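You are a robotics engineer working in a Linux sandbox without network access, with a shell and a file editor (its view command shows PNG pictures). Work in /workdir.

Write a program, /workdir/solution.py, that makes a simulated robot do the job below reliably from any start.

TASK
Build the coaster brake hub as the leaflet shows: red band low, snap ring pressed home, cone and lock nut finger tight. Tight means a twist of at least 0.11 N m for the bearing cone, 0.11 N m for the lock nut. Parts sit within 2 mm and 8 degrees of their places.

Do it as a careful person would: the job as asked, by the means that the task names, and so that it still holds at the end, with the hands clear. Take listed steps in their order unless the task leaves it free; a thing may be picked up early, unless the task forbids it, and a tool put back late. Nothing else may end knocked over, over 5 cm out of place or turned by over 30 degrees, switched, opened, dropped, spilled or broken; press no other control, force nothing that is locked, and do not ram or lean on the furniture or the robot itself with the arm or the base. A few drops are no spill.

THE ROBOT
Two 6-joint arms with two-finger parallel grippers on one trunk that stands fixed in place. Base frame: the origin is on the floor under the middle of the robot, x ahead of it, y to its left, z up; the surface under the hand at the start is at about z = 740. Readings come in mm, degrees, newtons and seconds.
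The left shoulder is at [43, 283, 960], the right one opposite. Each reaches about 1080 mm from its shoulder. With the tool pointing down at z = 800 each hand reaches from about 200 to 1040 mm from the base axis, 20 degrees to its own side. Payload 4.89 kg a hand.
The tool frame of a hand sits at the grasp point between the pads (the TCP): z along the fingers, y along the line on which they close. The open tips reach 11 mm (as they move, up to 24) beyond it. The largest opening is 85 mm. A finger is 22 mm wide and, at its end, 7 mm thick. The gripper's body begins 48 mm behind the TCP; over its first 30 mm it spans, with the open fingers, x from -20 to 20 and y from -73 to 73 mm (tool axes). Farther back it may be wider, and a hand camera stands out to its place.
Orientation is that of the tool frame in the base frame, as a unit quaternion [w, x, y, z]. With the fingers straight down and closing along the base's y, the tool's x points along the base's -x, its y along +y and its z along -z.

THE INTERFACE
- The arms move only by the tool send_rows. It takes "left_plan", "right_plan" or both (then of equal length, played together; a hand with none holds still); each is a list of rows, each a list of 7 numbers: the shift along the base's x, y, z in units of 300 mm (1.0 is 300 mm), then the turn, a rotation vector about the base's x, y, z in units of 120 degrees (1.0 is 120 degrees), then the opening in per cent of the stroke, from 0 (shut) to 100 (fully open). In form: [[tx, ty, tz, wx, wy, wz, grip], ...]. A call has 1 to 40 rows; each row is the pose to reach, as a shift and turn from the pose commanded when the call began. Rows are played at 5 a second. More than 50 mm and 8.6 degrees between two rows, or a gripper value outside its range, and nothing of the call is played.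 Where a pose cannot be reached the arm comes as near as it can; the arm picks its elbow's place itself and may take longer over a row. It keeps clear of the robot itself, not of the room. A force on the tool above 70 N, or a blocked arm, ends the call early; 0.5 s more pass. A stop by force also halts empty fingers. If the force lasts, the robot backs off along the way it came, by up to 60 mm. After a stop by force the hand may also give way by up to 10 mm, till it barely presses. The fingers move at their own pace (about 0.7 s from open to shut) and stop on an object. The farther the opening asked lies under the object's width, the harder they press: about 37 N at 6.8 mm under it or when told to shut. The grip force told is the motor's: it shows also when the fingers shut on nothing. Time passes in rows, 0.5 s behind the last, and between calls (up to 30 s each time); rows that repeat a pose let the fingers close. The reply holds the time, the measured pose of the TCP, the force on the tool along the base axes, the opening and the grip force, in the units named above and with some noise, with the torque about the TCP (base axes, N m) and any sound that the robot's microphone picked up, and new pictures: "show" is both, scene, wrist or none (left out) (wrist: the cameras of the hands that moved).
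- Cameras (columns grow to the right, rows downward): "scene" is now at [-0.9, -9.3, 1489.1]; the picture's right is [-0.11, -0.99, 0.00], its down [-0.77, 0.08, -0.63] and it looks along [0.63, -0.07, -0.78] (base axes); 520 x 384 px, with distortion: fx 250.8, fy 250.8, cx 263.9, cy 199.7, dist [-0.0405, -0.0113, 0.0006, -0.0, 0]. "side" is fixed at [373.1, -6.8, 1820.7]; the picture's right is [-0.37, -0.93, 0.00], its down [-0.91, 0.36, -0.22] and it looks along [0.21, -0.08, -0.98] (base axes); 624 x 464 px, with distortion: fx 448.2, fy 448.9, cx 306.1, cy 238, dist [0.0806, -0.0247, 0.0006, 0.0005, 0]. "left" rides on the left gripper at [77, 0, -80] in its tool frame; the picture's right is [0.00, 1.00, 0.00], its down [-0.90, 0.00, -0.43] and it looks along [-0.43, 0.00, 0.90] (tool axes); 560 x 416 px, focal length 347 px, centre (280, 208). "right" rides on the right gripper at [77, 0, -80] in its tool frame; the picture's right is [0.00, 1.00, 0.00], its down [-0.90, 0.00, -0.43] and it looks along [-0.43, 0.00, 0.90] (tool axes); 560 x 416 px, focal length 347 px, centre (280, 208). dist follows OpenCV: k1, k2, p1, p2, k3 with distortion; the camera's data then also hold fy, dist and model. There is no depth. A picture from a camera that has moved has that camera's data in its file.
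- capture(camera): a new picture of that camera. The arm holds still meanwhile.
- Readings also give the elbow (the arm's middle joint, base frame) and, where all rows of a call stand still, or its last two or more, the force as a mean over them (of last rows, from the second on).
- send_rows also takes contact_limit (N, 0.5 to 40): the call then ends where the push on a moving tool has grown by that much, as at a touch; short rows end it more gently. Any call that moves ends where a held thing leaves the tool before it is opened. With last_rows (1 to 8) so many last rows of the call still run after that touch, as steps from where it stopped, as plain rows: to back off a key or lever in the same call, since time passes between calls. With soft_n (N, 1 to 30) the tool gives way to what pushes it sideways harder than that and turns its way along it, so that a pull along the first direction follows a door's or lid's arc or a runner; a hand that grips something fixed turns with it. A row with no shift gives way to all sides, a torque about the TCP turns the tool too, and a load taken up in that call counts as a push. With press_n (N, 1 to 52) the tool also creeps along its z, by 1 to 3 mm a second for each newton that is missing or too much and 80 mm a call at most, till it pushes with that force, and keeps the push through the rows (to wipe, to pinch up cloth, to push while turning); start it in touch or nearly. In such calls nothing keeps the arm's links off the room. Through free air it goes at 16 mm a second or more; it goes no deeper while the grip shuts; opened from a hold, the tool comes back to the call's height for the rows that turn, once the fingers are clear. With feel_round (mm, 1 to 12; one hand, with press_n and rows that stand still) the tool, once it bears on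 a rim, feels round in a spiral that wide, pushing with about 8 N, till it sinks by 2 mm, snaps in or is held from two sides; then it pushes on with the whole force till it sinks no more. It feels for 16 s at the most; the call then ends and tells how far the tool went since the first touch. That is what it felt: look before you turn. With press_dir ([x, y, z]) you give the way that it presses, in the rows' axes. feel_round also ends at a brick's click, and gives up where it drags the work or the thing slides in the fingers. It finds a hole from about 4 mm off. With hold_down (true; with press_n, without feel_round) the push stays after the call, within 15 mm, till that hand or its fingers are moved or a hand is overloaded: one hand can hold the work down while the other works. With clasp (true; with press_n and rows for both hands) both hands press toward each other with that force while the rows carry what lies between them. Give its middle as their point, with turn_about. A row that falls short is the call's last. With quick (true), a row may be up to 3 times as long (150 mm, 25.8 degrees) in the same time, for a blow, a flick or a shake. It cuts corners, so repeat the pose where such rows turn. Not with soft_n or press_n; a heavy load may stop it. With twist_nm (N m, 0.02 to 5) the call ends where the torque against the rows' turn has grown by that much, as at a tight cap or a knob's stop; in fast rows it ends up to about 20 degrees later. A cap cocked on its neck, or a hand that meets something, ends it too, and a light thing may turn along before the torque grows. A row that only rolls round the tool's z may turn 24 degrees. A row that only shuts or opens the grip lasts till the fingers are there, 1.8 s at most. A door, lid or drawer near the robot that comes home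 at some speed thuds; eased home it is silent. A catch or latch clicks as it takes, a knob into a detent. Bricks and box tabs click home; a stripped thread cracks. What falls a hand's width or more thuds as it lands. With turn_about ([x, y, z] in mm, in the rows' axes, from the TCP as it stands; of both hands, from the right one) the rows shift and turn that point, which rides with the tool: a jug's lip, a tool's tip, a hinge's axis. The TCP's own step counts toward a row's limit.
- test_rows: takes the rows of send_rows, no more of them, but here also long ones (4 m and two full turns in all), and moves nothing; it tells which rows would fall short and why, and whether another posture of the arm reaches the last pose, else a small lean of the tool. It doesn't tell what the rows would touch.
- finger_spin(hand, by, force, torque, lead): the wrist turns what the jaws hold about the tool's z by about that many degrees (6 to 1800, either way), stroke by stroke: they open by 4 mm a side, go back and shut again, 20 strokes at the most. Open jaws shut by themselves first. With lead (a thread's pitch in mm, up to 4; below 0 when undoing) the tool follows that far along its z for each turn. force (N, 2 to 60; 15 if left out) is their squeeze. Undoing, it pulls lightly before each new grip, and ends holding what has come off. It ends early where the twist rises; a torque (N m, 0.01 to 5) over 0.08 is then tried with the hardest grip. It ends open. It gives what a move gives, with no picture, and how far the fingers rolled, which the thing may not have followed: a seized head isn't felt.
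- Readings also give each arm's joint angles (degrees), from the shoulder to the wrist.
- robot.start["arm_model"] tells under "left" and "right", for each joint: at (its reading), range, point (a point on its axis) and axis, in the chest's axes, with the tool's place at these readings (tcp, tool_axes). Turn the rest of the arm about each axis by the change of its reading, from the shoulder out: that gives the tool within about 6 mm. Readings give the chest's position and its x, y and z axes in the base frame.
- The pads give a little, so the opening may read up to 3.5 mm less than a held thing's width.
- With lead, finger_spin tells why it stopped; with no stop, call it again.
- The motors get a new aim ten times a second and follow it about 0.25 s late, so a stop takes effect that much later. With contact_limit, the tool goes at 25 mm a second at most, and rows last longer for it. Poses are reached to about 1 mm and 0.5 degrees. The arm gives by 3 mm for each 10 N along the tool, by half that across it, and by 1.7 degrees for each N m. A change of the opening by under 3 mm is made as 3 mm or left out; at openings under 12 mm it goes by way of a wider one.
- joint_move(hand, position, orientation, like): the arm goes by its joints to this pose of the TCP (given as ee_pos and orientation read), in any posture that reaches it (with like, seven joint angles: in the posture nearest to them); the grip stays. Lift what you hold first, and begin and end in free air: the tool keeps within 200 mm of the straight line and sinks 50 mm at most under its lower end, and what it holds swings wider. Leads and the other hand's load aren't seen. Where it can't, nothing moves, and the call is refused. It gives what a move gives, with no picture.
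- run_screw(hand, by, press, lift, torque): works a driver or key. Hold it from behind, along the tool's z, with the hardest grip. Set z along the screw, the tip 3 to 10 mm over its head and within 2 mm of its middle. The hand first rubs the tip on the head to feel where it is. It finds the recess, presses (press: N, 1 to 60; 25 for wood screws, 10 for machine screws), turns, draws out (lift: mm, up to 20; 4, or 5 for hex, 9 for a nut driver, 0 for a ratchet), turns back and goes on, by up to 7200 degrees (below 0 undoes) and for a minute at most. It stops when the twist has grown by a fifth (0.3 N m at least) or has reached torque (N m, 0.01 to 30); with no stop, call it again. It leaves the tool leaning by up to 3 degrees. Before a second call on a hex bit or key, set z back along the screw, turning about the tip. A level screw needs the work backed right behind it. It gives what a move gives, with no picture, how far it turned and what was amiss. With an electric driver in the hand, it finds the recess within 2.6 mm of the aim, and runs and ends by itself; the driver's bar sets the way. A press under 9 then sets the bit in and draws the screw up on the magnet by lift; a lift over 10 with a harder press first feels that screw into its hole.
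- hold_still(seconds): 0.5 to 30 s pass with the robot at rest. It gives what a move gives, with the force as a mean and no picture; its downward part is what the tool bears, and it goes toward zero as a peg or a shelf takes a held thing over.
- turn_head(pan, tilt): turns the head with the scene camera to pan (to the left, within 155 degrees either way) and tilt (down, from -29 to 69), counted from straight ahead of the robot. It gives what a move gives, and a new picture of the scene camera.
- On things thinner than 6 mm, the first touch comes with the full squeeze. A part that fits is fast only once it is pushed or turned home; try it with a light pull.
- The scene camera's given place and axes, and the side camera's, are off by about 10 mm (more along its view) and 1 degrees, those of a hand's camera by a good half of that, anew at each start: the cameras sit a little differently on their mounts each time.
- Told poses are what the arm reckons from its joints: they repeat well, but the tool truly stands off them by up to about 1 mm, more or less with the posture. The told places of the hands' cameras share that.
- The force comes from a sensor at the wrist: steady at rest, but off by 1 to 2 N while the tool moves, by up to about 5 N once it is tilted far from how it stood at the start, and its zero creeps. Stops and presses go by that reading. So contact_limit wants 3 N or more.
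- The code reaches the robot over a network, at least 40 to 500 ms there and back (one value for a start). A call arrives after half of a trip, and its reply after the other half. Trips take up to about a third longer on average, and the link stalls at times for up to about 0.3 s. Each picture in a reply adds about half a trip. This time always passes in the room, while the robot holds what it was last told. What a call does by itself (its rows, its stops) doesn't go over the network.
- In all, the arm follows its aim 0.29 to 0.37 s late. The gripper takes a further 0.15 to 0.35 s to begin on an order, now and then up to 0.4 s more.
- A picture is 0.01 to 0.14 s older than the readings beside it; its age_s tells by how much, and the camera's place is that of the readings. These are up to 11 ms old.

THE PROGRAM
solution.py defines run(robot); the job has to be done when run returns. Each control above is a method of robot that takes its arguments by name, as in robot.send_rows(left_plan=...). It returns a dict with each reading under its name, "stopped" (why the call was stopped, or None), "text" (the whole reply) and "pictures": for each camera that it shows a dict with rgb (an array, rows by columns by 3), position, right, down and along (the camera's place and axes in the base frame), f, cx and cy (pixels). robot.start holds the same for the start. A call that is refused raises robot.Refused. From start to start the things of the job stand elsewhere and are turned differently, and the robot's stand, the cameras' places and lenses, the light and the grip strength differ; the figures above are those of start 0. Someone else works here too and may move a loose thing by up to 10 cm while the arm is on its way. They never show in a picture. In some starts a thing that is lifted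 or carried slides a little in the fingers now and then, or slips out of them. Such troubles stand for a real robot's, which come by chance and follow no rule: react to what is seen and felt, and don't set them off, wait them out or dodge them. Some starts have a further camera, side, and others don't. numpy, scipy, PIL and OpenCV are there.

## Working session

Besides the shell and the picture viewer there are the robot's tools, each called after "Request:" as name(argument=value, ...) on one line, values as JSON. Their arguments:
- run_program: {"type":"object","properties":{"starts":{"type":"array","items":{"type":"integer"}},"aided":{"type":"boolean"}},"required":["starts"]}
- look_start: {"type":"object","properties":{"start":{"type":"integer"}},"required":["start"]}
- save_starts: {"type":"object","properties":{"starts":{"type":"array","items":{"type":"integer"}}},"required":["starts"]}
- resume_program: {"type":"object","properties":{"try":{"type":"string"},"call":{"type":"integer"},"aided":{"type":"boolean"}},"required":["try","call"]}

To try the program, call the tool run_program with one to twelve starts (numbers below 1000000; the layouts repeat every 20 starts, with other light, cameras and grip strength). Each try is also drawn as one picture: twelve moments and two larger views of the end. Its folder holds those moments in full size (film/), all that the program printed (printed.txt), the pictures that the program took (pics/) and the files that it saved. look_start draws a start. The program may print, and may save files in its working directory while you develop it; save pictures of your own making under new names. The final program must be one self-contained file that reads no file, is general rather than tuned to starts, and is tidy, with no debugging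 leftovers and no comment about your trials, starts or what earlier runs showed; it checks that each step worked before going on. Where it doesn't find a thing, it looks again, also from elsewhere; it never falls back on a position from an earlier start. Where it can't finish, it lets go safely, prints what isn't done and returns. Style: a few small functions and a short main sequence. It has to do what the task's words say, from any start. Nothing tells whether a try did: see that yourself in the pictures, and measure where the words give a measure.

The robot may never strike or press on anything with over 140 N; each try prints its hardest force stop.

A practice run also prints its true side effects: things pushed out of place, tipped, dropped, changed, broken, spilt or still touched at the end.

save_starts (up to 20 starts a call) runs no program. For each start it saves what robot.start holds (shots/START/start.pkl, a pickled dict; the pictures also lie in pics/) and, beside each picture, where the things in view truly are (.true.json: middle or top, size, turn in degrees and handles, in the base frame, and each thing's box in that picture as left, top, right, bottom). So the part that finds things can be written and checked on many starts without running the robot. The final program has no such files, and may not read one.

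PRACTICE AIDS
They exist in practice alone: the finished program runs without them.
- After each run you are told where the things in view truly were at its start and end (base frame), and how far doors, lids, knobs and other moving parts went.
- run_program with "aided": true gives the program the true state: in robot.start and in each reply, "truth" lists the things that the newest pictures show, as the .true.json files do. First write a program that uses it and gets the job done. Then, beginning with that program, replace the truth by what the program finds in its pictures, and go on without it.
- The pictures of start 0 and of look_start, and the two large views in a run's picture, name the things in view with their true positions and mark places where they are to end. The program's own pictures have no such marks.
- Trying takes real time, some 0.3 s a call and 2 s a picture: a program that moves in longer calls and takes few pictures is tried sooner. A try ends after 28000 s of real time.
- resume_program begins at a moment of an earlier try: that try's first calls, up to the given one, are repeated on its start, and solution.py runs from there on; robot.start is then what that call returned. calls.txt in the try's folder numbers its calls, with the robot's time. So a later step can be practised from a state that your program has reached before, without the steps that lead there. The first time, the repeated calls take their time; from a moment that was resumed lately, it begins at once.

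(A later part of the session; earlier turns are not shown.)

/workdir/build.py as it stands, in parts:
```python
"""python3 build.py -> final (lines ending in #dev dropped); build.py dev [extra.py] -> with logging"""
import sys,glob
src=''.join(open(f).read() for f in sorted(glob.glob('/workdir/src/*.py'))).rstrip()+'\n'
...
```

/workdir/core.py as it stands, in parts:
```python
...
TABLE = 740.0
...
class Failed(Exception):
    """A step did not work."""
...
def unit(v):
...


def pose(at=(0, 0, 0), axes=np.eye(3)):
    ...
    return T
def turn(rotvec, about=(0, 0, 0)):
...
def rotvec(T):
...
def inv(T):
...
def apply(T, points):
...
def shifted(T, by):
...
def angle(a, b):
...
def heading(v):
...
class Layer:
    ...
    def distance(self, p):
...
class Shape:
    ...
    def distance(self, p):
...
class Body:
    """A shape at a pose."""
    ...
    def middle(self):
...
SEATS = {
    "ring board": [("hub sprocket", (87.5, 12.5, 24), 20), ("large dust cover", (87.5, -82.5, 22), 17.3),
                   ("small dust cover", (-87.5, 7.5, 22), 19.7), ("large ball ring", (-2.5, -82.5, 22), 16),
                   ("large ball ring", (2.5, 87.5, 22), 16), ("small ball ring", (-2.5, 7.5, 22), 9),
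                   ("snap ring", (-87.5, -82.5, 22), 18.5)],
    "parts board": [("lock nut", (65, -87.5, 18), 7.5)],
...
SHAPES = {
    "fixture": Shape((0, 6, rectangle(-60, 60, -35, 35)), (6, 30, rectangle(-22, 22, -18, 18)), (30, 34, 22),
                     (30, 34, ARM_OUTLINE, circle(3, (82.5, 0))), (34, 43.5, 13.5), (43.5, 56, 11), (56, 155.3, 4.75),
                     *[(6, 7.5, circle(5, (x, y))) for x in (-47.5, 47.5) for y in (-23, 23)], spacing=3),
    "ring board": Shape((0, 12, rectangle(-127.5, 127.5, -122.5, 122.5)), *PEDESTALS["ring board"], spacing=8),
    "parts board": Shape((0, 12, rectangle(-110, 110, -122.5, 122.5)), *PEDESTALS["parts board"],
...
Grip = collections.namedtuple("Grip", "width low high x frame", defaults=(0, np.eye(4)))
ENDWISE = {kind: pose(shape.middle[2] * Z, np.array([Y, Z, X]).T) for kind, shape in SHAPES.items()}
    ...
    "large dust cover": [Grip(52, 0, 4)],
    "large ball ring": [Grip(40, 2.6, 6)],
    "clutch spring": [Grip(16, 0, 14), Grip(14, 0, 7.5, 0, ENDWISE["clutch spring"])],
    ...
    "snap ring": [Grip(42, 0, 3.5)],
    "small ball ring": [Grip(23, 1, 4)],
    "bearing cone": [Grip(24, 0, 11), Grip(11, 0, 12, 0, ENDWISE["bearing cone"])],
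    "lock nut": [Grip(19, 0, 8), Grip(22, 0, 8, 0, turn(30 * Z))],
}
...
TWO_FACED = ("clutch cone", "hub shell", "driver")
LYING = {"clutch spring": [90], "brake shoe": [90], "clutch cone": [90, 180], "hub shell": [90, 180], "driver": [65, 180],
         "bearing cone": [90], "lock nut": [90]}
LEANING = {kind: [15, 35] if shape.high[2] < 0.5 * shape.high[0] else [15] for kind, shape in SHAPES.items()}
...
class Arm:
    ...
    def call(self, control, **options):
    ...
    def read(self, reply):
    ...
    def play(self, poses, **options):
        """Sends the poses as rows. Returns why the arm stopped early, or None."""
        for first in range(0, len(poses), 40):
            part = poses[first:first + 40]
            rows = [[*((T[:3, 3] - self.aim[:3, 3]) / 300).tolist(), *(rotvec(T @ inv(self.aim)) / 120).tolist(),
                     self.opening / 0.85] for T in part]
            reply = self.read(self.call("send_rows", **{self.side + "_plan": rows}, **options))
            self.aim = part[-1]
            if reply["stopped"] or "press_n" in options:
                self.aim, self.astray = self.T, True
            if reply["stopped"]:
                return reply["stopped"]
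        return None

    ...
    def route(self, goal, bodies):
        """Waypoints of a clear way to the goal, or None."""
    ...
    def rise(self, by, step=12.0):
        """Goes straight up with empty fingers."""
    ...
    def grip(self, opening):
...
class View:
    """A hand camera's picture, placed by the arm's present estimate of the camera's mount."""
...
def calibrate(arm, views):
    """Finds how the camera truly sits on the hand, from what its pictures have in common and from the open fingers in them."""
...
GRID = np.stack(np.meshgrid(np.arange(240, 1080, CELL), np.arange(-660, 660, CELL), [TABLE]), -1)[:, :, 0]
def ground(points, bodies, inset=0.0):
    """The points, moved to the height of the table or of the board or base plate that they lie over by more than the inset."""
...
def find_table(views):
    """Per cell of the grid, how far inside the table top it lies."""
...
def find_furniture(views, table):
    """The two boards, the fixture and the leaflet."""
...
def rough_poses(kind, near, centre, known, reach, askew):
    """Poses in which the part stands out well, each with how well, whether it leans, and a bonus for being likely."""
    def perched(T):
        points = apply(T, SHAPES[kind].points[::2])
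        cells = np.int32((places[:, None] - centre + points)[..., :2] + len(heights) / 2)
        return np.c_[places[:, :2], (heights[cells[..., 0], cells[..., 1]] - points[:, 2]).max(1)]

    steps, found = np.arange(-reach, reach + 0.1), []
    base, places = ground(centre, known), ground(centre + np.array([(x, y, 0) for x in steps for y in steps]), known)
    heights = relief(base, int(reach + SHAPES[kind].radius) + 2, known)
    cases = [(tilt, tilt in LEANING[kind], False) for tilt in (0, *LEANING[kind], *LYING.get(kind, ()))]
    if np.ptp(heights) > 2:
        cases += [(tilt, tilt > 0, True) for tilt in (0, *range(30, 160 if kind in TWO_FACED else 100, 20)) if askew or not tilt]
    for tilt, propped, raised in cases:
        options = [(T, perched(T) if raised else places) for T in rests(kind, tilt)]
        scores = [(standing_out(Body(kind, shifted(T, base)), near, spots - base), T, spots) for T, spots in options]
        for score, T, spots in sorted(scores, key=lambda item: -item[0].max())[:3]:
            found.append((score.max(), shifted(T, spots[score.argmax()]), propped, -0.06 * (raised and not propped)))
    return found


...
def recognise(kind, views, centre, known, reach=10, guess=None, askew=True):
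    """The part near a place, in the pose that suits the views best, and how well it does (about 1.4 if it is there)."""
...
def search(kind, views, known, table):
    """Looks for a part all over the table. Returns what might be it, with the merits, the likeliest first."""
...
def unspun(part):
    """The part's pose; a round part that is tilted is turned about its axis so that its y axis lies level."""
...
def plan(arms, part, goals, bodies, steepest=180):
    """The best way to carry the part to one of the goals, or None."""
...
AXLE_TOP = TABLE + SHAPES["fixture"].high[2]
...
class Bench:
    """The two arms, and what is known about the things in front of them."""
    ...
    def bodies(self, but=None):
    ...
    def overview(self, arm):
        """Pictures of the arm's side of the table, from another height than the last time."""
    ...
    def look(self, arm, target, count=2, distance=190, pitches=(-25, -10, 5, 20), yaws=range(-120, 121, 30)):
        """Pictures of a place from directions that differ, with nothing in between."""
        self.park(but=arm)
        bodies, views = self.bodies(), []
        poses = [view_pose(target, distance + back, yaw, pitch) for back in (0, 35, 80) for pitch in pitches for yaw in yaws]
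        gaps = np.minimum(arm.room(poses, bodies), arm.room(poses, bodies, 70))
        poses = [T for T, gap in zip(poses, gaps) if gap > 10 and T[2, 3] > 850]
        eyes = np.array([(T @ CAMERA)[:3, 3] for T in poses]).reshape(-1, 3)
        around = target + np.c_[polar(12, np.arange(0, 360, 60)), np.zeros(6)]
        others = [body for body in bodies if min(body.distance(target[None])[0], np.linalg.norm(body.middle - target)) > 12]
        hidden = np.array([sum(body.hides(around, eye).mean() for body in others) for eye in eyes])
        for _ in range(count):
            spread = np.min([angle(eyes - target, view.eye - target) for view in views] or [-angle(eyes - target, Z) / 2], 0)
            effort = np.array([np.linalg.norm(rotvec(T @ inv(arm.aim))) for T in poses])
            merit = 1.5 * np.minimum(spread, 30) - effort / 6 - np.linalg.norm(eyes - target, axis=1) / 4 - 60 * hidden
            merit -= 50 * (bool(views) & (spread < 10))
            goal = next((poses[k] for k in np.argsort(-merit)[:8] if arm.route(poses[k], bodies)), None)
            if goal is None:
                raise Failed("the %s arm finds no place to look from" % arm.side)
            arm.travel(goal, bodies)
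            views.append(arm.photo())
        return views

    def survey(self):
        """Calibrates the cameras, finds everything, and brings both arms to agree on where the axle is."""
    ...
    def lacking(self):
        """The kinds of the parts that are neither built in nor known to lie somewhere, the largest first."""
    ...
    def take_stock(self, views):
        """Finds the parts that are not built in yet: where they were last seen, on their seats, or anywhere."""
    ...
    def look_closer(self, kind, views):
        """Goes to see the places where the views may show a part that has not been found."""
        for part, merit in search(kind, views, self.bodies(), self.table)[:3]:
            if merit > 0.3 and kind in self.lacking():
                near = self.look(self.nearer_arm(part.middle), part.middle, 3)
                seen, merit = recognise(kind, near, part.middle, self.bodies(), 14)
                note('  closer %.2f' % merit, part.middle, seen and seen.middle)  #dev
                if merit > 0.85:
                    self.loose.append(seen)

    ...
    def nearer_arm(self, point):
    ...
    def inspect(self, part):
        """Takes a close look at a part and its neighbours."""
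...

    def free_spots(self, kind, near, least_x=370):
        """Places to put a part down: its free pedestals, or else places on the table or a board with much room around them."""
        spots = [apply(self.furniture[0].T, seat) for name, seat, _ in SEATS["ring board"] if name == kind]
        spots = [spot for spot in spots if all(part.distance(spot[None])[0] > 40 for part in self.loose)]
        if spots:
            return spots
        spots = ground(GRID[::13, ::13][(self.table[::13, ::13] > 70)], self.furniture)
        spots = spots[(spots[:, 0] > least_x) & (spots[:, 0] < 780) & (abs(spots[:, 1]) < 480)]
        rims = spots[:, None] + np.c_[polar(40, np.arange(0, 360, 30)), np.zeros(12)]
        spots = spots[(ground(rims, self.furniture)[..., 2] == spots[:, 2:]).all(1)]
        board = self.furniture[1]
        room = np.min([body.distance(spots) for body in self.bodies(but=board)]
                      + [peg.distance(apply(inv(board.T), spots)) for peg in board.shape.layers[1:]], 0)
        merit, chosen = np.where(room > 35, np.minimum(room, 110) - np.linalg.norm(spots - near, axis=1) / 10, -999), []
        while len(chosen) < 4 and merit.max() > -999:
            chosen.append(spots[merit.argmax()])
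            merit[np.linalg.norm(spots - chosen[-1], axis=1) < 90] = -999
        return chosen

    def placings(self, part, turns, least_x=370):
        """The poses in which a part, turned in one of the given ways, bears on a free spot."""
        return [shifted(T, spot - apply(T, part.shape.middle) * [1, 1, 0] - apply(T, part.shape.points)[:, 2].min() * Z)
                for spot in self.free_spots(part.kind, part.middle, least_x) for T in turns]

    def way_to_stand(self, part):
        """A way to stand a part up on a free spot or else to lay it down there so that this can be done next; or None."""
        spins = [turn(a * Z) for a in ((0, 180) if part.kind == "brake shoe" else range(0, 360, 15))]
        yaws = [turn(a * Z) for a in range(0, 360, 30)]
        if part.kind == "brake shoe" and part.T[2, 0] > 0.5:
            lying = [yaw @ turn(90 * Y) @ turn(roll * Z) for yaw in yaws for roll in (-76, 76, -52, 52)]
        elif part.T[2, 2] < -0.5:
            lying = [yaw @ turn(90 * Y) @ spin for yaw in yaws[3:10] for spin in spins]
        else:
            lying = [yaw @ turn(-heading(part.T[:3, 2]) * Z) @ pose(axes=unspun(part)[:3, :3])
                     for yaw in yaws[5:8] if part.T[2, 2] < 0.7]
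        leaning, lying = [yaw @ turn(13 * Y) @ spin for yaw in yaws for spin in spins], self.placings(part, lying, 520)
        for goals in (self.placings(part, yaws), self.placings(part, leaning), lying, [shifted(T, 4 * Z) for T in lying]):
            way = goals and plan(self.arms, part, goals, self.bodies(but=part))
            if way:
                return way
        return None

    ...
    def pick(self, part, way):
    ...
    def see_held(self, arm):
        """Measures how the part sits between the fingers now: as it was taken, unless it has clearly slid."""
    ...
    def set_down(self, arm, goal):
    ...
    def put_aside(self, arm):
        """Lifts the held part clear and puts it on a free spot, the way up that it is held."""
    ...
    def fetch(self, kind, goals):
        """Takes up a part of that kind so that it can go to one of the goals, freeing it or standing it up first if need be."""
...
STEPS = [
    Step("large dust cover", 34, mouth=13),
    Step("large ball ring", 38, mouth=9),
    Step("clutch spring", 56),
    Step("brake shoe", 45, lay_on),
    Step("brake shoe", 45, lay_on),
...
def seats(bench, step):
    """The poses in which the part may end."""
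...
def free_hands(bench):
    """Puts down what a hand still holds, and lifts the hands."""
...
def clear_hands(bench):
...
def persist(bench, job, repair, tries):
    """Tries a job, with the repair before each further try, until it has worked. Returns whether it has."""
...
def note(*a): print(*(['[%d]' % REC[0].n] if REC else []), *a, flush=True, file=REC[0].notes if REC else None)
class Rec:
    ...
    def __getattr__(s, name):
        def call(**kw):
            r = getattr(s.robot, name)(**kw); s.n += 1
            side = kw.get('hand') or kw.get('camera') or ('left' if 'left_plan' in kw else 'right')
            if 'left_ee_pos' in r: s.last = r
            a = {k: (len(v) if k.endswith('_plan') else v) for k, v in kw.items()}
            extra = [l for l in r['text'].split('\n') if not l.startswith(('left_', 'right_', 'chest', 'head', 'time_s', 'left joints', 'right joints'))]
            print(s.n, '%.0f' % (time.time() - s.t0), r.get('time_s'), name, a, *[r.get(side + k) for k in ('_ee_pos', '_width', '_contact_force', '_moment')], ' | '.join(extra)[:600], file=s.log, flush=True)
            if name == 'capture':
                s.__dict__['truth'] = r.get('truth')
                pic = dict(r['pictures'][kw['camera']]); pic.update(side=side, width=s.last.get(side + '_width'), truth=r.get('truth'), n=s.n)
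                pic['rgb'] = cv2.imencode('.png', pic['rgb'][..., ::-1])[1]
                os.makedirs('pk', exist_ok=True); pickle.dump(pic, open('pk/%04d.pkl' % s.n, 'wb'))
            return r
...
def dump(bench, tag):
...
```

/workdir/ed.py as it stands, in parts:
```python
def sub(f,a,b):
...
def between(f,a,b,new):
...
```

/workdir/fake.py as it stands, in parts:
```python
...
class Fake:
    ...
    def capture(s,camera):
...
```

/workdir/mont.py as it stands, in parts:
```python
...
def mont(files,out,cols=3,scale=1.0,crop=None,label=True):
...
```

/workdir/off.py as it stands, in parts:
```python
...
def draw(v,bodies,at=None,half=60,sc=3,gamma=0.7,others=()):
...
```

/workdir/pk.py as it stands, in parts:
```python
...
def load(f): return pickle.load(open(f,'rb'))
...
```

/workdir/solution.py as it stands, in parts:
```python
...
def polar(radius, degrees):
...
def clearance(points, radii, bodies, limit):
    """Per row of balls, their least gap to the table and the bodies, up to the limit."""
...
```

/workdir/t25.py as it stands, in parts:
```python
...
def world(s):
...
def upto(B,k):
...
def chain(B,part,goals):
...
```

View /workdir/v/m.png

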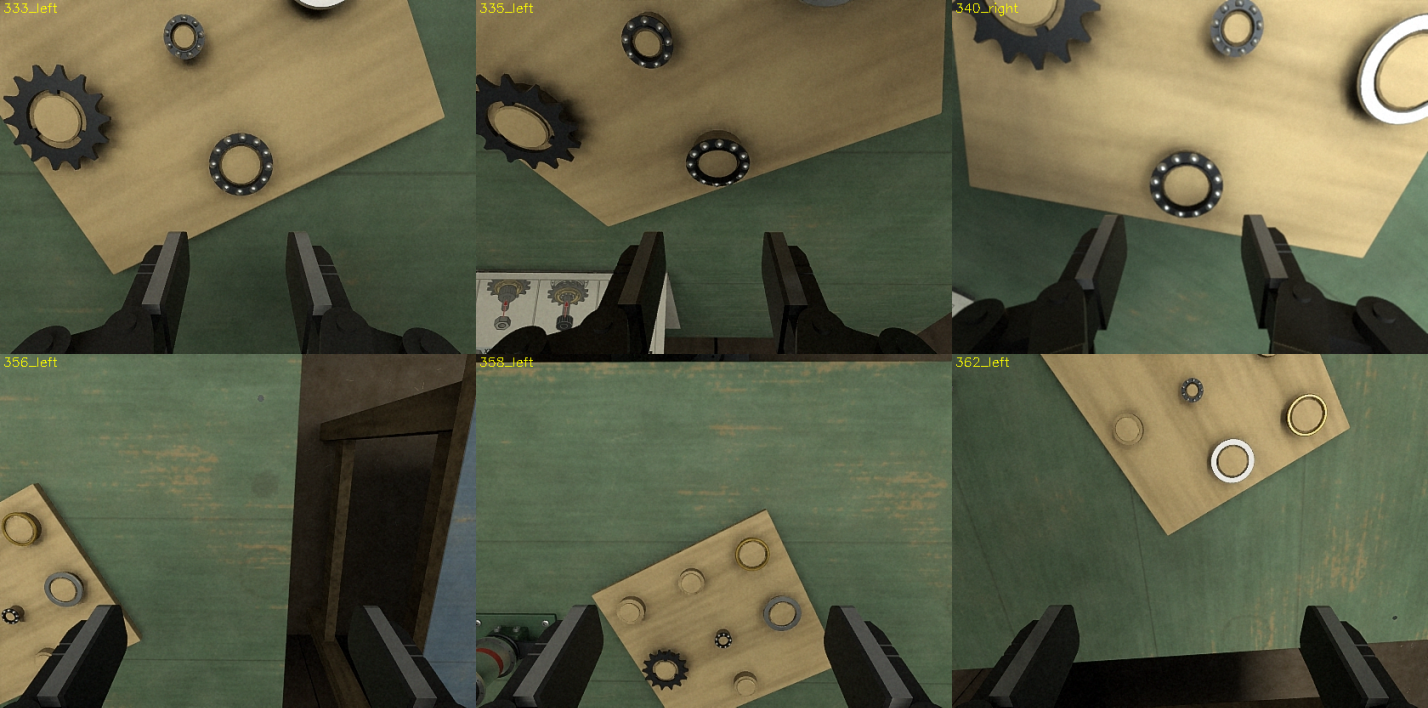

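```bash
cd /workdir && cat > fin.py <<'E'
"""offline bench from the pictures of a run of the final build"""
from off import *
def fpics(run,arms,lo,hi,width=85.0):
    out=[]
    for f in sorted(glob.glob(f'/workdir/runs/{run}/pics/*.json'),key=lambda f:int(f.split('/')[-1].split('_')[0])):
        n,side=f.split('/')[-1][:-5].split('_'); n=int(n)
        if lo<=n<=hi and side in ('left','right'):
            p=json.load(open(f)); p['rgb']=cv2.imread(f[:-4]+'png')[...,::-1]; a=arms[side=='right']; a.width=width
            v=View(p,a); v.n=n; out.append(v)
    return out
def fbench(run,built):
    class R0: start=pickle.load(open('/workdir/shots/0/start.pkl','rb')); Refused=KeyError
    B=Bench(R0); c=f'/tmp/fb_{run}.pkl'
    if not os.path.exists(c):
        V=fpics(run,B.arms,1,55); L=[v for v in V if v.arm.side=='left'][:10]; R=[v for v in V if v.arm.side=='right'][:10]
        calibrate(B.arms[0],L); calibrate(B.arms[1],R); t=find_table(L+R); F=find_furniture(L+R,t)
        pickle.dump(([(a.mount,a.table_tint) for a in B.arms],t,[(b.kind,b.T) for b in F]),open(c,'wb'))
    m,B.table,F=pickle.load(open(c,'rb'))
    for a,(x,y) in zip(B.arms,m): a.mount,a.table_tint=x,y
    B.furniture=[Body(*b) for b in F]; B.fixture=B.furniture[2]
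    for s in STEPS[:built]: B.built.append(Body(s.kind,seats(B,s)[0]))
    return B
E
cat > t40.py <<'E'
from fin import *
import core
B=fbench('064_start127',12)
B.loose=[Body('bearing cone',pose((584,-157,746))),Body('lock nut',pose((555,-419,758)))]
far=fpics('064_start127',B.arms,560,611); near=fpics('064_start127',B.arms,612,621)
print([v.n for v in far],[v.n for v in near])
for ly in ([],[90]):
    LYING['small ball ring']=ly
    t=time.time(); R=search('small ball ring',far,B.bodies(),B.table)
    print(ly,'%.1fs'%(time.time()-t),[(np.round(b.middle).tolist(),round(angle(b.T[:3,2],Z)),round(m,2)) for b,m in R if b])
    b,m=recognise('small ball ring',near,np.array([802,-189,751.]),B.bodies(),14); print('  near',b.middle,angle(b.T[:3,2],Z),heading(b.T[:3,2]),m,[(round(angle(x.T[:3,2],Z)),round(y,2)) for x,y in b.alts[:6]])
mont([draw(v,[b],half=35,sc=5) for v in near],'v/m.png',4,1.0)
pickle.dump(b.T,open('/tmp/edge.pkl','wb'))
E
python3 build.py dev && python3 t40.py; cp final_063.py solution.py
```

```text
[560, 562, 565, 568, 570, 572, 574, 576, 578, 580, 586, 588, 591, 593, 596, 598, 600, 602, 604, 606, 608, 611] [613, 616, 618, 620]
[] 11.2s [([807.0, -180.0, 742.0], 0, np.float64(0.61)), ([987.0, 60.0, 742.0], 0, np.float64(0.61)), ([557.0, -113.0, 748.0], 0, np.float64(0.44)), ([583.0, -165.0, 748.0], 0, np.float64(0.4)), ([1048.0, -3.0, 747.0], 36, np.float64(0.29)), ([1017.0, -363.0, 742.0], 0, np.float64(0.27)), ([1028.0, -359.0, 742.0], 0, np.float64(0.25))]
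  near [ 806.04 -186.13  747.63] 39.139830180934254 93.1098125734265 0.6903554221664997 [(39, np.float64(0.69)), (44, np.float64(0.62)), (44, np.float64(0.61)), (0, np.float64(0.54)), (17, np.float64(0.5)), (15, np.float64(0.49))]
[90] 4.1s [([803.0, -188.0, 751.0], 90, np.float64(1.3)), ([977.0, 64.0, 751.0], 90, np.float64(0.77)), ([564.0, -117.0, 757.0], 90, np.float64(0.68)), ([1032.0, -351.0, 751.0], 90, np.float64(0.34))]
  near [ 802.3  -188.53  751.46] 89.99999999999999 65.78641556572069 1.24511945354968 [(90, np.float64(1.25)), (90, np.float64(1.16))]
```

View /workdir/v/m.png

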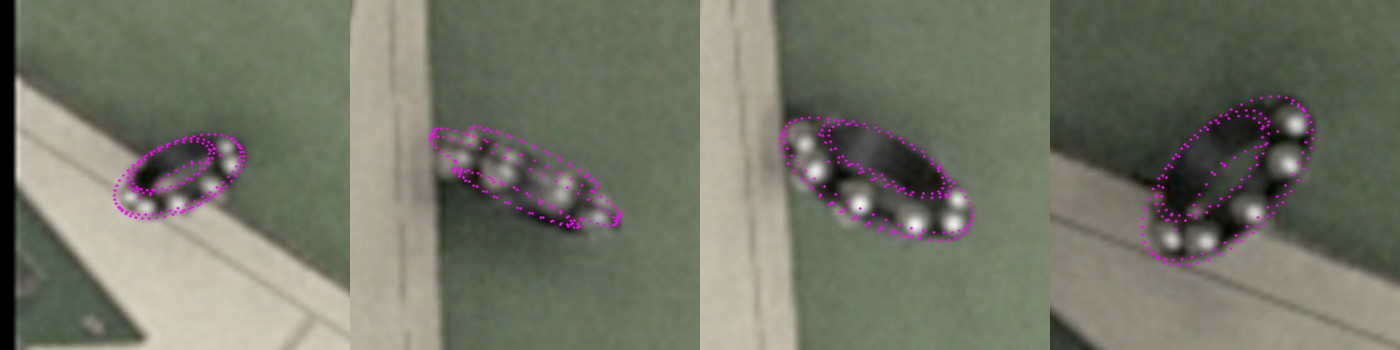

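```bash
cd /workdir && cat > e13.py <<'E'
from ed import *
sub('b_kit','''LYING = {"clutch spring": [90], "brake shoe": [90], "clutch cone": [90, 180], "hub shell": [90, 180], "driver": [65, 180],
         "bearing cone": [90], "lock nut": [90]}''','''LYING = {kind: [90] for kind in SHAPES} | {"clutch cone": [90, 180], "hub shell": [90, 180], "driver": [65, 180]}''')
sub('e_find','*LYING.get(kind, ()))','*LYING[kind])')
sub('b_kit','[Grip(40, 2.6, 6)]','[Grip(40, 2.6, 6), Grip(6, 14, 19.8, 0, ENDWISE["large ball ring"])]')
sub('b_kit','[Grip(23, 1, 4)]','[Grip(23, 1, 4), Grip(5, 7, 11.5, 0, ENDWISE["small ball ring"])]')
sub('b_kit','Grip(22, 0, 8, 0, turn(30 * Z))]','Grip(22, 0, 8, 0, turn(30 * Z)), Grip(8, 5.2, 9.5, 0, ENDWISE["lock nut"])]')
between('g_bench','    def free_spots(','        spots = ground(GRID[::13','''    def free_pedestals(self, kind):
        spots = [apply(self.furniture[0].T, seat) for name, seat, _ in SEATS["ring board"] if name == kind]
        return [spot for spot in spots if all(part.distance(spot[None])[0] > 40 for part in self.loose)]

    def free_spots(self, near, least_x):
        """Places on the table or a board with much room around them."""
''')
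between('g_bench','        """The poses in which a part, turned in one','    def way_to_stand','''        """The poses in which a part, turned in one of the given ways, bears on a free spot or, if upright, on its pedestal."""
        pedestals = self.free_pedestals(part.kind) if all(T[2, 2] > 0.9 for T in turns) else []
        return [shifted(T, spot - apply(T, part.shape.middle) * [1, 1, 0] - apply(T, part.shape.points)[:, 2].min() * Z)
                for spot in pedestals or self.free_spots(part.middle, least_x) for T in turns]

''')
sub('g_bench','''                near = self.look(self.nearer_arm(part.middle), part.middle, 3)
                seen, merit = recognise(kind, near''','''                try:
                    near = self.look(self.nearer_arm(part.middle), part.middle, 3)
                except OutOfSight:
                    continue
                seen, merit = recognise(kind, near''')
sub('g_bench','raise Failed("the %s arm finds no place to look from"','raise OutOfSight("the %s arm finds no place to look from"')
E
cat ed.py; grep -n -A3 "class Failed" src/*.py; python3 --version; cat t25.py
```

```text
def sub(f,a,b):
    f='/workdir/src/'+f+'.py'; s=open(f).read(); assert s.count(a)==1,(f,a,s.count(a)); open(f,'w').write(s.replace(a,b))
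def between(f,a,b,new):
    f='/workdir/src/'+f+'.py'; s=open(f).read(); i=s.index(a); j=s.index(b,i+1) if b else len(s); open(f,'w').write(s[:i]+new+s[j:])
src/a_geometry.py:16:class Failed(Exception):
src/a_geometry.py-17-    """A step did not work."""
src/a_geometry.py-18-
src/a_geometry.py-19-
Python 3.13.15
from off import *
import sys
class R0: start=pickle.load(open('shots/0/start.pkl','rb'))
def world(s):
    B=Bench(R0); W=[Body(*b) for b in pickle.load(open(f'/tmp/world{s}.pkl','rb'))]; B.furniture,B.loose,B.fixture=W[:4],W[4:],W[2]
    f=f'/tmp/table{s}.npy'
    if not os.path.exists(f): np.save(f,find_table(survey(s)))
    B.table=np.load(f); return B
def upto(B,k):
    for step in STEPS[:k]:
        part=max([p for p in B.loose if p.kind==step.kind],key=lambda p:p.T[2,2]); part.T=seats(B,step)[0]; B.loose.remove(part); B.built.append(part)
def chain(B,part,goals):
    txt=''
    for k in range(7):
        way=plan(B.arms,part,goals,B.bodies(part),45) if part.T[2,2]>0.9 else None
        if way: return txt+'%s%d'%(way.arm.side[0],way.grasp.pitch),True
        way=B.way_to_stand(part)
        if not way:
            d=plan_drag(B.arms,part,B.bodies(part))
            if not d: return txt+'NO DRAG',False
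            txt+='<drag %.0f tilt %d>'%(np.linalg.norm(d[2]),angle(d[1][:3,2],-Z)); z=ground(part.middle,B.furniture)[2]; part.T=shifted(part.T,d[2]); part.T=shifted(part.T,(ground(part.middle,B.furniture)[2]-z)*Z); continue
        g=way.goal; txt+='<%s%d w%d %d->%d tool %d/%d>'%(way.arm.side[0],way.grasp.pitch,way.grasp.width,angle(part.T[:3,2],Z),angle(g[:3,2],Z),*[angle((T@inv(way.held))[:3,2],-Z) for T in (way.start,g)])
        part.T=at_rest(part.kind,g)
    return txt+'LOOP',False
if __name__=='__main__':
  for seed in eval(sys.argv[1]):
    rng=np.random.default_rng(seed); s=20+rng.integers(20); k=seed%15; B=world(s); upto(B,k); step=STEPS[k]
    part=max([p for p in B.loose if p.kind==step.kind],key=lambda p:p.T[2,2]); home=part.middle
    tilt=rng.choice([0,*LYING.get(part.kind,())]+[180]*(k>12))
    while True:
        T=turn(rng.uniform(0,360)*Z)@turn(tilt*Y)@turn((rng.choice([0,180]) if part.kind=='brake shoe' else 30)*Z)
        u=rng.uniform(0,1); c=home*(1-u)+B.fixture.T[:3,3]*u+rng.normal(0,45,3); c=ground(c,B.furniture)
        part.T=shifted(T,c-apply(T,part.shape.middle)*[1,1,0]-apply(T,part.shape.points)[:,2].min()*Z)
        P=apply(part.T,part.shape.points)
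        if clearance(P[None]+0.8*Z,np.zeros(len(P)),B.bodies(part),1)[0]>0: break
    t=time.time(); txt,ok=chain(B,part,[shifted(x,step.above*Z) for x in seats(B,step)])
    print(seed,s,part.kind,tilt,'arch'*int(part.T[2,0]>0.5 and 'shoe' in part.kind),part.middle.round(),txt,'%.0fs'%(time.time()-t),'' if ok else '######',flush=True)
```

```bash
cd /workdir && python3 e13.py && python3 - <<'E'
from ed import *
sub('a_geometry','''    """A step did not work."""
''','''    """A step did not work."""


class OutOfSight(Failed):
    """A place cannot be looked at."""
''')
E
python3 build.py dev; cp final_063.py solution.py; ls /tmp/world2*.pkl | wc -l
cat > t41.py <<'E'
from t25 import *
# a ring on edge rolls from a random place until it meets something (or stops in the open)
for seed in eval(sys.argv[1]):
    rng=np.random.default_rng(seed); s=20+rng.integers(20); k=[1,7,12,14,12,7,0,9,10,11][seed%10]; B=world(s); upto(B,k); step=STEPS[k]
    part=max([p for p in B.loose if p.kind==step.kind],key=lambda p:p.T[2,2]); home=part.middle
    def put(T,c):
        c=ground(c,B.furniture); part.T=shifted(T,c-apply(T,part.shape.middle)*[1,1,0]-apply(T,part.shape.points)[:,2].min()*Z)
        P=apply(part.T,part.shape.points); return clearance(P[None]+0.8*Z,np.zeros(len(P)),B.bodies(part),1)[0]>0
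    while True:
        a=rng.uniform(0,360); T=turn(a*Z)@turn(90*Y)@turn(30*Z); u=rng.uniform(0,1); c=home*(1-u)+B.fixture.T[:3,3]*u+rng.normal(0,45,3)
        if not put(T,c): continue
        d=np.r_[polar(1,a+90),0]; n=0; z=ground(c,B.furniture)[2]
        while n<250 and ground(c+d,B.furniture)[2]<=z and put(T,c+d): c=c+d; n+=1; z=ground(c,B.furniture)[2]
        put(T,c)
        if n<250 or seed%3==0: break
    P=apply(part.T,part.shape.points); touch=min(B.bodies(part),key=lambda b:b.distance(P+3*Z).min()).kind if n<250 else 'open'
    t=time.time(); txt,ok=chain(B,part,[shifted(x,step.above*Z) for x in seats(B,step)])
    print(seed,s,part.kind,c[:2].round(),touch,txt,'%.0fs'%(time.time()-t),'' if ok else '######',flush=True)
E
nproc; python3 t41.py 'range(0,20)' > /tmp/a.txt 2>&1 & python3 t41.py 'range(20,40)' > /tmp/b.txt 2>&1; wait; cat /tmp/a.txt /tmp/b.txt
```

```text
10
2
0 37 large ball ring [595. 168.] ring board <l-42 w40 89->0 tool 48/42>l-28 7s 
1 29 large ball ring [697.  15.] fixture <r0 w6 89->89 tool 15/15><r-42 w40 89->0 tool 48/42>l0 22s 
2 36 small ball ring [429. 362.] ring board <l42 w23 89->0 tool 48/42>l0 8s 
3 36 lock nut [320. -16.] open <l-64 w22 89->0 tool 26/64>l0 11s 
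4 34 small ball ring [802. 283.] ring board <l-42 w23 89->0 tool 48/42>l0 5s 
5 33 large ball ring [710. 110.] hub sprocket <l-42 w40 89->0 tool 48/42>l0 6s 
6 28 large dust cover [510.  45.] ring board <r-42 w52 89->13 tool 48/29>r-28 5s 
7 38 small dust cover [605. -11.] fixture <l90 w48 89->89 tool 0/0><l-42 w48 89->0 tool 48/42>l0 4s 
8 34 hub sprocket [659. 108.] ring board <l-52 w61 89->0 tool 38/52>l0 1s 
9 28 snap ring [545. 320.] ring board <l42 w42 89->0 tool 48/42>l0 2s 
10 35 large ball ring [646.  75.] ring board <l-42 w40 89->0 tool 48/42>l-28 6s 
11 22 large ball ring [710.  89.] fixture <l0 w6 89->89 tool 30/30><l-42 w40 89->0 tool 48/42>l0 14s 
12 32 small ball ring [706. 252.] ring board <l0 w5 89->89 tool 30/30><l-42 w23 89->0 tool 48/42>l0 16s 
13 37 lock nut [ 665. -378.] parts board <r-77 w22 89->13 tool 13/64>r0 8s 
14 23 small ball ring [818. -52.] leaflet <l0 w5 89->89 tool 30/30><l-52 w23 89->0 tool 38/52>l0 18s 
15 38 large ball ring [707. 100.] ring board <r52 w40 89->0 tool 38/52>l0 6s 
16 30 large dust cover [635. 252.] ring board <l-52 w52 89->13 tool 38/39>l-28 7s 
17 34 small dust cover [675.  12.] fixture <r-90 w48 89->89 tool 0/0><l-42 w48 89->0 tool 48/42>l0 6s 
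18 37 hub sprocket [696. 128.] ring board <r-42 w61 89->13 tool 48/29>r0 3s 
19 31 snap ring [521. 193.] ring board <l42 w42 89->0 tool 48/42>l0 3s 
20 37 large ball ring [639.  82.] ring board <r-42 w40 89->0 tool 48/42>l-28 6s 
21 26 large ball ring [749.  98.] driver <l0 w6 89->89 tool 30/30><r0 w6 89->89 tool 15/15><l-42 w40 89->0 tool 48/42>l0 38s 
22 35 small ball ring [585. 285.] ring board <l0 w5 89->89 tool 0/0><l-42 w23 89->0 tool 48/42>l0 18s 
23 20 lock nut [ 445. -487.] parts board <drag 45 tilt 0><r28 w22 89->13 tool 62/15>r0 17s 
24 27 small ball ring [532. -91.] fixture NO DRAG 33s ######
25 30 large ball ring [599. 396.] small dust cover <l42 w40 89->0 tool 48/42>l0 3s 
26 37 large dust cover [598. 179.] ring board <l-42 w52 89->0 tool 48/42>l-28 2s 
27 20 small dust cover [533. 229.] snap ring <l-52 w48 89->13 tool 38/39>l0 6s 
28 33 hub sprocket [528.  56.] ring board <r-90 w61 89->89 tool 4/4><l52 w61 89->0 tool 38/52>l0 2s 
29 38 snap ring [608. 117.] ring board <l-52 w42 89->0 tool 38/52>l0 3s 
30 22 large ball ring [597. 169.] ring board <l-52 w40 89->0 tool 38/52>l-28 6s 
31 30 large ball ring [736. 344.] ring board <l42 w40 89->0 tool 48/42>l0 3s 
32 37 small ball ring [645.  67.] ring board <l0 w5 89->89 tool 0/0><l-42 w23 89->0 tool 48/42>l0 22s 
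33 37 lock nut [ 883. -221.] parts board <r-64 w22 89->0 tool 26/64>r0 5s 
34 21 small ball ring [684. 253.] ring board <l-64 w23 89->0 tool 26/64>l0 7s 
35 22 large ball ring [735.  62.] fixture <l0 w6 89->89 tool 30/30><r-42 w40 89->0 tool 48/42>l0 20s 
36 27 large dust cover [ 510. -182.] fixture <l-42 w52 89->0 tool 48/42>r-28 2s 
37 23 small dust cover [682. 239.] ring board <l-42 w48 89->0 tool 48/42>l0 1s 
38 24 hub sprocket [586.  65.] fixture <drag 65 tilt 0><l-42 w61 89->0 tool 48/42>l0 3s 
39 39 snap ring [489. 122.] ring board <l-52 w42 89->0 tool 38/52>l0 2s 
```

```bash
cd /workdir
cat > exp/drop.py <<'E'

def h_goals(bench, kind):
    step = next(s for s in STEPS[::-1] if s.kind == kind)
    return [bench.fixture.T @ pose((step.height + step.above) * Z) @ turn(yaw * Z) for yaw in range(0, 360, 15)]

def h_truth(bench, kind):
    r = bench.arms[0].robot; ts = r.robot.capture(camera='scene').get('truth'); r.n += 1
    return [(t['centre'], t['tilt']) for t in ts or [] if t['name'] == kind]

def h_drop(bench, kind, rng):
    way = bench.fetch(kind, h_goals(bench, kind)); arm = way.arm
    goal = shifted(way.goal @ inv(arm.held.T), (AXLE_TOP + 30 - way.goal[2, 3]) * Z)
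    lean = rng.uniform(0, 35)
    for _ in range(6):
        g = turn(np.r_[polar(lean, rng.uniform(0, 360)), 0], goal[:3, 3]) @ goal
        g = shifted(g, 70 * unit((arm.aim - g)[:3, 3] * [1, 1, 0]))
        stops = arm.route(g, bench.bodies())
        if stops: break
    poses = [T for A, B in zip([arm.aim] + stops, stops) for T in arm.between(A, B)][:36]
    cut = max(len(poses) - int(rng.integers(3, 7)), 0); wide = min(arm.width + 7, 85)
    poses += [poses[-1]] * 3
    rows = [[*((T[:3, 3] - arm.aim[:3, 3]) / 300).tolist(), *(rotvec(T @ inv(arm.aim)) / 120).tolist(), (arm.opening if k < cut else wide) / 0.85] for k, T in enumerate(poses)]
    arm.read(arm.call('send_rows', **{arm.side + '_plan': rows})); arm.aim, arm.astray, arm.opening, arm.held = arm.T, True, wide, None
    arm.grip(wide + 10); arm.rise(30)
    note('DROPPED', kind, 'lean %.0f' % lean, arm.T[:3, 3], h_truth(bench, kind))

def h_edge(bench, kind, rng, along):
    part = next(p for p in bench.loose if p.kind == kind); bench.inspect(part)
    turns = [turn(a * Z) @ turn(90 * Y) @ turn(s * Z) for a in range(0, 360, 30) for s in range(0, 360, 30)]
    if kind == 'lock nut': turns = [turn(a * Z) @ turn(90 * Y) @ turn(s * Z) for a in range(0, 360, 30) for s in range(30, 360, 60)]
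    way = plan(bench.arms, part, bench.placings(part, turns, 520), bench.bodies(but=part))
    bench.pick(part, way); bench.set_down(way.arm, way.goal); part = bench.loose[-1]
    note('ON EDGE', kind, part.middle, h_truth(bench, kind))
    bench.inspect(part)
    if along is not None and abs(part.T[2, 2]) < 0.3:
        leaf = bench.furniture[3]; goals = []
        for a in (80, 100, 260, 280):
            T = turn((heading(leaf.T[:3, 0]) + a) * Z) @ turn(-heading(part.T[:3, 2]) * Z) @ pose(axes=unspun(part)[:3, :3])
            spot = apply(leaf.T, (-0.6 * part.shape.high[0] - 3, 0, along))
            goals.append(shifted(T, spot - apply(T, part.shape.middle) * [1, 1, 0] - apply(T, part.shape.points)[:, 2].min() * Z))
        goals = [g for g in goals if ground(apply(g, part.shape.points), bench.furniture)[:, 2].max() == TABLE]
        way = goals and plan(bench.arms, part, goals, bench.bodies(but=part))
        if way:
            bench.pick(part, way); bench.set_down(way.arm, way.goal); part = bench.loose[-1]
            note('AT LEAFLET', kind, part.middle, h_truth(bench, kind))
    bench.loose.remove(part)

def run(robot):
    robot = Rec(robot); bench = Bench(robot); bench.survey()
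    seed = int(abs(robot.start['left_ee_pos'][0] + robot.start['right_ee_pos'][1]) * 10); rng = np.random.default_rng(seed)
    edge = MODE == 'edge'
    kinds = ['small ball ring', 'large ball ring', 'lock nut'] if edge else ['large dust cover', 'large ball ring', 'small dust cover', 'hub sprocket', 'snap ring', 'small ball ring', 'large ball ring', 'bearing cone', 'lock nut']
    for k, kind in enumerate(kinds):
        try: h_edge(bench, kind, rng, (rng.uniform(-170, -30), rng.uniform(30, 170), None)[k]) if edge else h_drop(bench, kind, rng)
        except (Failed, TypeError, AttributeError) as e: note('HARNESS', kind, repr(e)); free_hands(bench)
    done = []
    def find(bench):
        dump(bench, 'f'); free_hands(bench)
        far = bench.overview(bench.arms[0]) + bench.overview(bench.arms[1])
        bench.take_stock(far)
        if kind in bench.lacking(): bench.look_closer(kind, far)
    def job(bench):
        dump(bench, 'j'); note('JOB', kind, 't=%.0f' % max(a.reply['time_s'] for a in bench.arms))
        hidden = [p for p in bench.loose if p.kind == kind and (bench.furniture[0].distance(p.middle[None])[0] < 5 and abs(p.T[2, 3] - TABLE - 22) < 2.5)][:1] if kind == 'large ball ring' and (edge or kind in done) else []
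        for p in hidden: bench.loose.remove(p); bench.furniture.append(p)
        try: way = bench.fetch(kind, h_goals(bench, kind))
        finally:
            for p in hidden: bench.furniture.remove(p); bench.loose.append(p)
        bench.see_held(way.arm); bench.put_aside(way.arm)
    kind = kinds[0]; find(bench)
    for kind in kinds:
        ok = persist(bench, job, find, 3); done.append(kind); note('RESULT', kind, ok, h_truth(bench, kind))
    clear_hands(bench)
E
echo "MODE='edge'" > exp/mode_edge.py; echo "MODE='drop'" > exp/mode_drop.py; python3 build.py dev exp/drop.py exp/mode_edge.py
```

```text
(no output)
```

Request:
run_program(starts=[3,7], aided=true)

```text
start 3: the program ran to its end; ended at 977 s after 410 calls; force stops 0; side effects: none; picture: runs/065_start3/film.png
truly, at the start (base frame, mm): large dust cover middle [605.0, 62.0, 764.0], turned -60.0 degrees; large ball ring middle [561.0, 141.0, 765.0], turned -60.0 degrees; clutch spring middle [711.0, -42.0, 747.0], turned 33.0 degrees; brake shoe middle [678.0, -336.0, 765.0], turned 91.0 degrees; brake shoe middle [511.0, -462.0, 753.0], turned 164.0 degrees; clutch cone middle [453.0, -372.0, 752.0], turned 4.0 degrees; hub shell middle [646.0, -77.0, 775.0], turned -49.0 degrees; large ball ring middle [711.0, 220.0, 765.0], turned -60.0 degrees; driver middle [548.0, -214.0, 772.0], turned -28.0 degrees; small dust cover middle [597.0, 259.0, 763.0], turned -60.0 degrees; hub sprocket middle [688.0, 109.0, 765.0], turned -60.0 degrees; small ball ring middle [639.0, 185.0, 764.0], turned -60.0 degrees; snap ring middle [519.0, 214.0, 764.0], turned -60.0 degrees; bearing cone middle [452.0, -284.0, 745.0], turned -15.0 degrees; lock nut middle [563.0,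 -382.0, 762.0], turned -85.0 degrees; hub parts board middle [644.0, -309.0, 754.0], turned -85.0 degrees
truly, at the end (base frame, mm): large dust cover middle [605.0, 62.0, 764.0], turned -60.0 degrees; large ball ring middle [560.0, 141.0, 765.0], turned 107.0 degrees; clutch spring middle [711.0, -42.0, 747.0], turned 33.0 degrees; brake shoe middle [678.0, -336.0, 765.0], turned 91.0 degrees; brake shoe middle [511.0, -462.0, 753.0], turned 164.0 degrees; clutch cone middle [453.0, -372.0, 752.0], turned 4.0 degrees; hub shell middle [646.0, -77.0, 775.0], turned -49.0 degrees; large ball ring middle [711.0, 220.0, 765.0], turned -60.0 degrees; driver middle [548.0, -214.0, 772.0], turned -28.0 degrees; small dust cover middle [597.0, 259.0, 763.0], turned -60.0 degrees; hub sprocket middle [688.0, 109.0, 765.0], turned -60.0 degrees; small ball ring middle [638.0, 185.0, 764.0], turned -69.0 degrees; snap ring middle [519.0, 214.0, 764.0], turned -60.0 degrees; bearing cone middle [452.0, -284.0, 745.0], turned -15.0 degrees; lock nut middle [397.0, -152.0, 744.0], turned -13.0 degrees

start 7: the program ran to its end; ended at 873 s after 381 calls; force stops 0; side effects: none; picture: runs/065_start7/film.png
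truly, at the start (base frame, mm): large dust cover middle [467.0, -37.0, 764.0], turned -82.0 degrees; large ball ring middle [455.0, 53.0, 765.0], turned -82.0 degrees; clutch spring middle [766.0, -259.0, 747.0], turned 23.0 degrees; brake shoe middle [644.0, -392.0, 765.0], turned -112.0 degrees; brake shoe middle [594.0, -438.0, 765.0], turned -73.0 degrees; clutch cone middle [763.0, -62.0, 752.0], turned 12.0 degrees; hub shell middle [438.0, -377.0, 775.0], turned 16.0 degrees; large ball ring middle [624.0, 70.0, 765.0], turned -82.0 degrees; driver middle [601.0, -517.0, 760.0], turned -98.0 degrees; small dust cover middle [533.0, 149.0, 763.0], turned -82.0 degrees; hub sprocket middle [561.0, -24.0, 765.0], turned -82.0 degrees; small ball ring middle [544.0, 64.0, 764.0], turned -82.0 degrees; snap ring middle [444.0, 137.0, 764.0], turned -82.0 degrees; bearing cone middle [584.0, -157.0, 751.0], turned 35.0 degrees; lock nut middle [555.0, -419.0, 762.0], turned -87.0 degrees; ring board middle [537.0, 61.0, 753.0], turned -82.0 degrees
truly, at the end (base frame, mm): large dust cover middle [467.0, -37.0, 764.0], turned -82.0 degrees; large ball ring middle [456.0, 52.0, 765.0], turned 99.0 degrees; clutch spring middle [766.0, -259.0, 747.0], turned 23.0 degrees; brake shoe middle [644.0, -392.0, 765.0], turned -112.0 degrees; brake shoe middle [594.0, -438.0, 765.0], turned -73.0 degrees; clutch cone middle [763.0, -62.0, 752.0], turned 12.0 degrees; hub shell middle [438.0, -377.0, 775.0], turned 16.0 degrees; large ball ring middle [624.0, 70.0, 765.0], turned -82.0 degrees; driver middle [601.0, -517.0, 760.0], turned -98.0 degrees; small dust cover middle [533.0, 149.0, 763.0], turned -82.0 degrees; hub sprocket middle [561.0, -24.0, 765.0],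 turned -82.0 degrees; small ball ring middle [545.0, 64.0, 764.0], turned 161.0 degrees; snap ring middle [444.0, 137.0, 764.0], turned -82.0 degrees; bearing cone middle [584.0, -157.0, 751.0], turned 35.0 degrees; lock nut middle [709.0, -153.0, 744.0], turned -87.0 degrees
```

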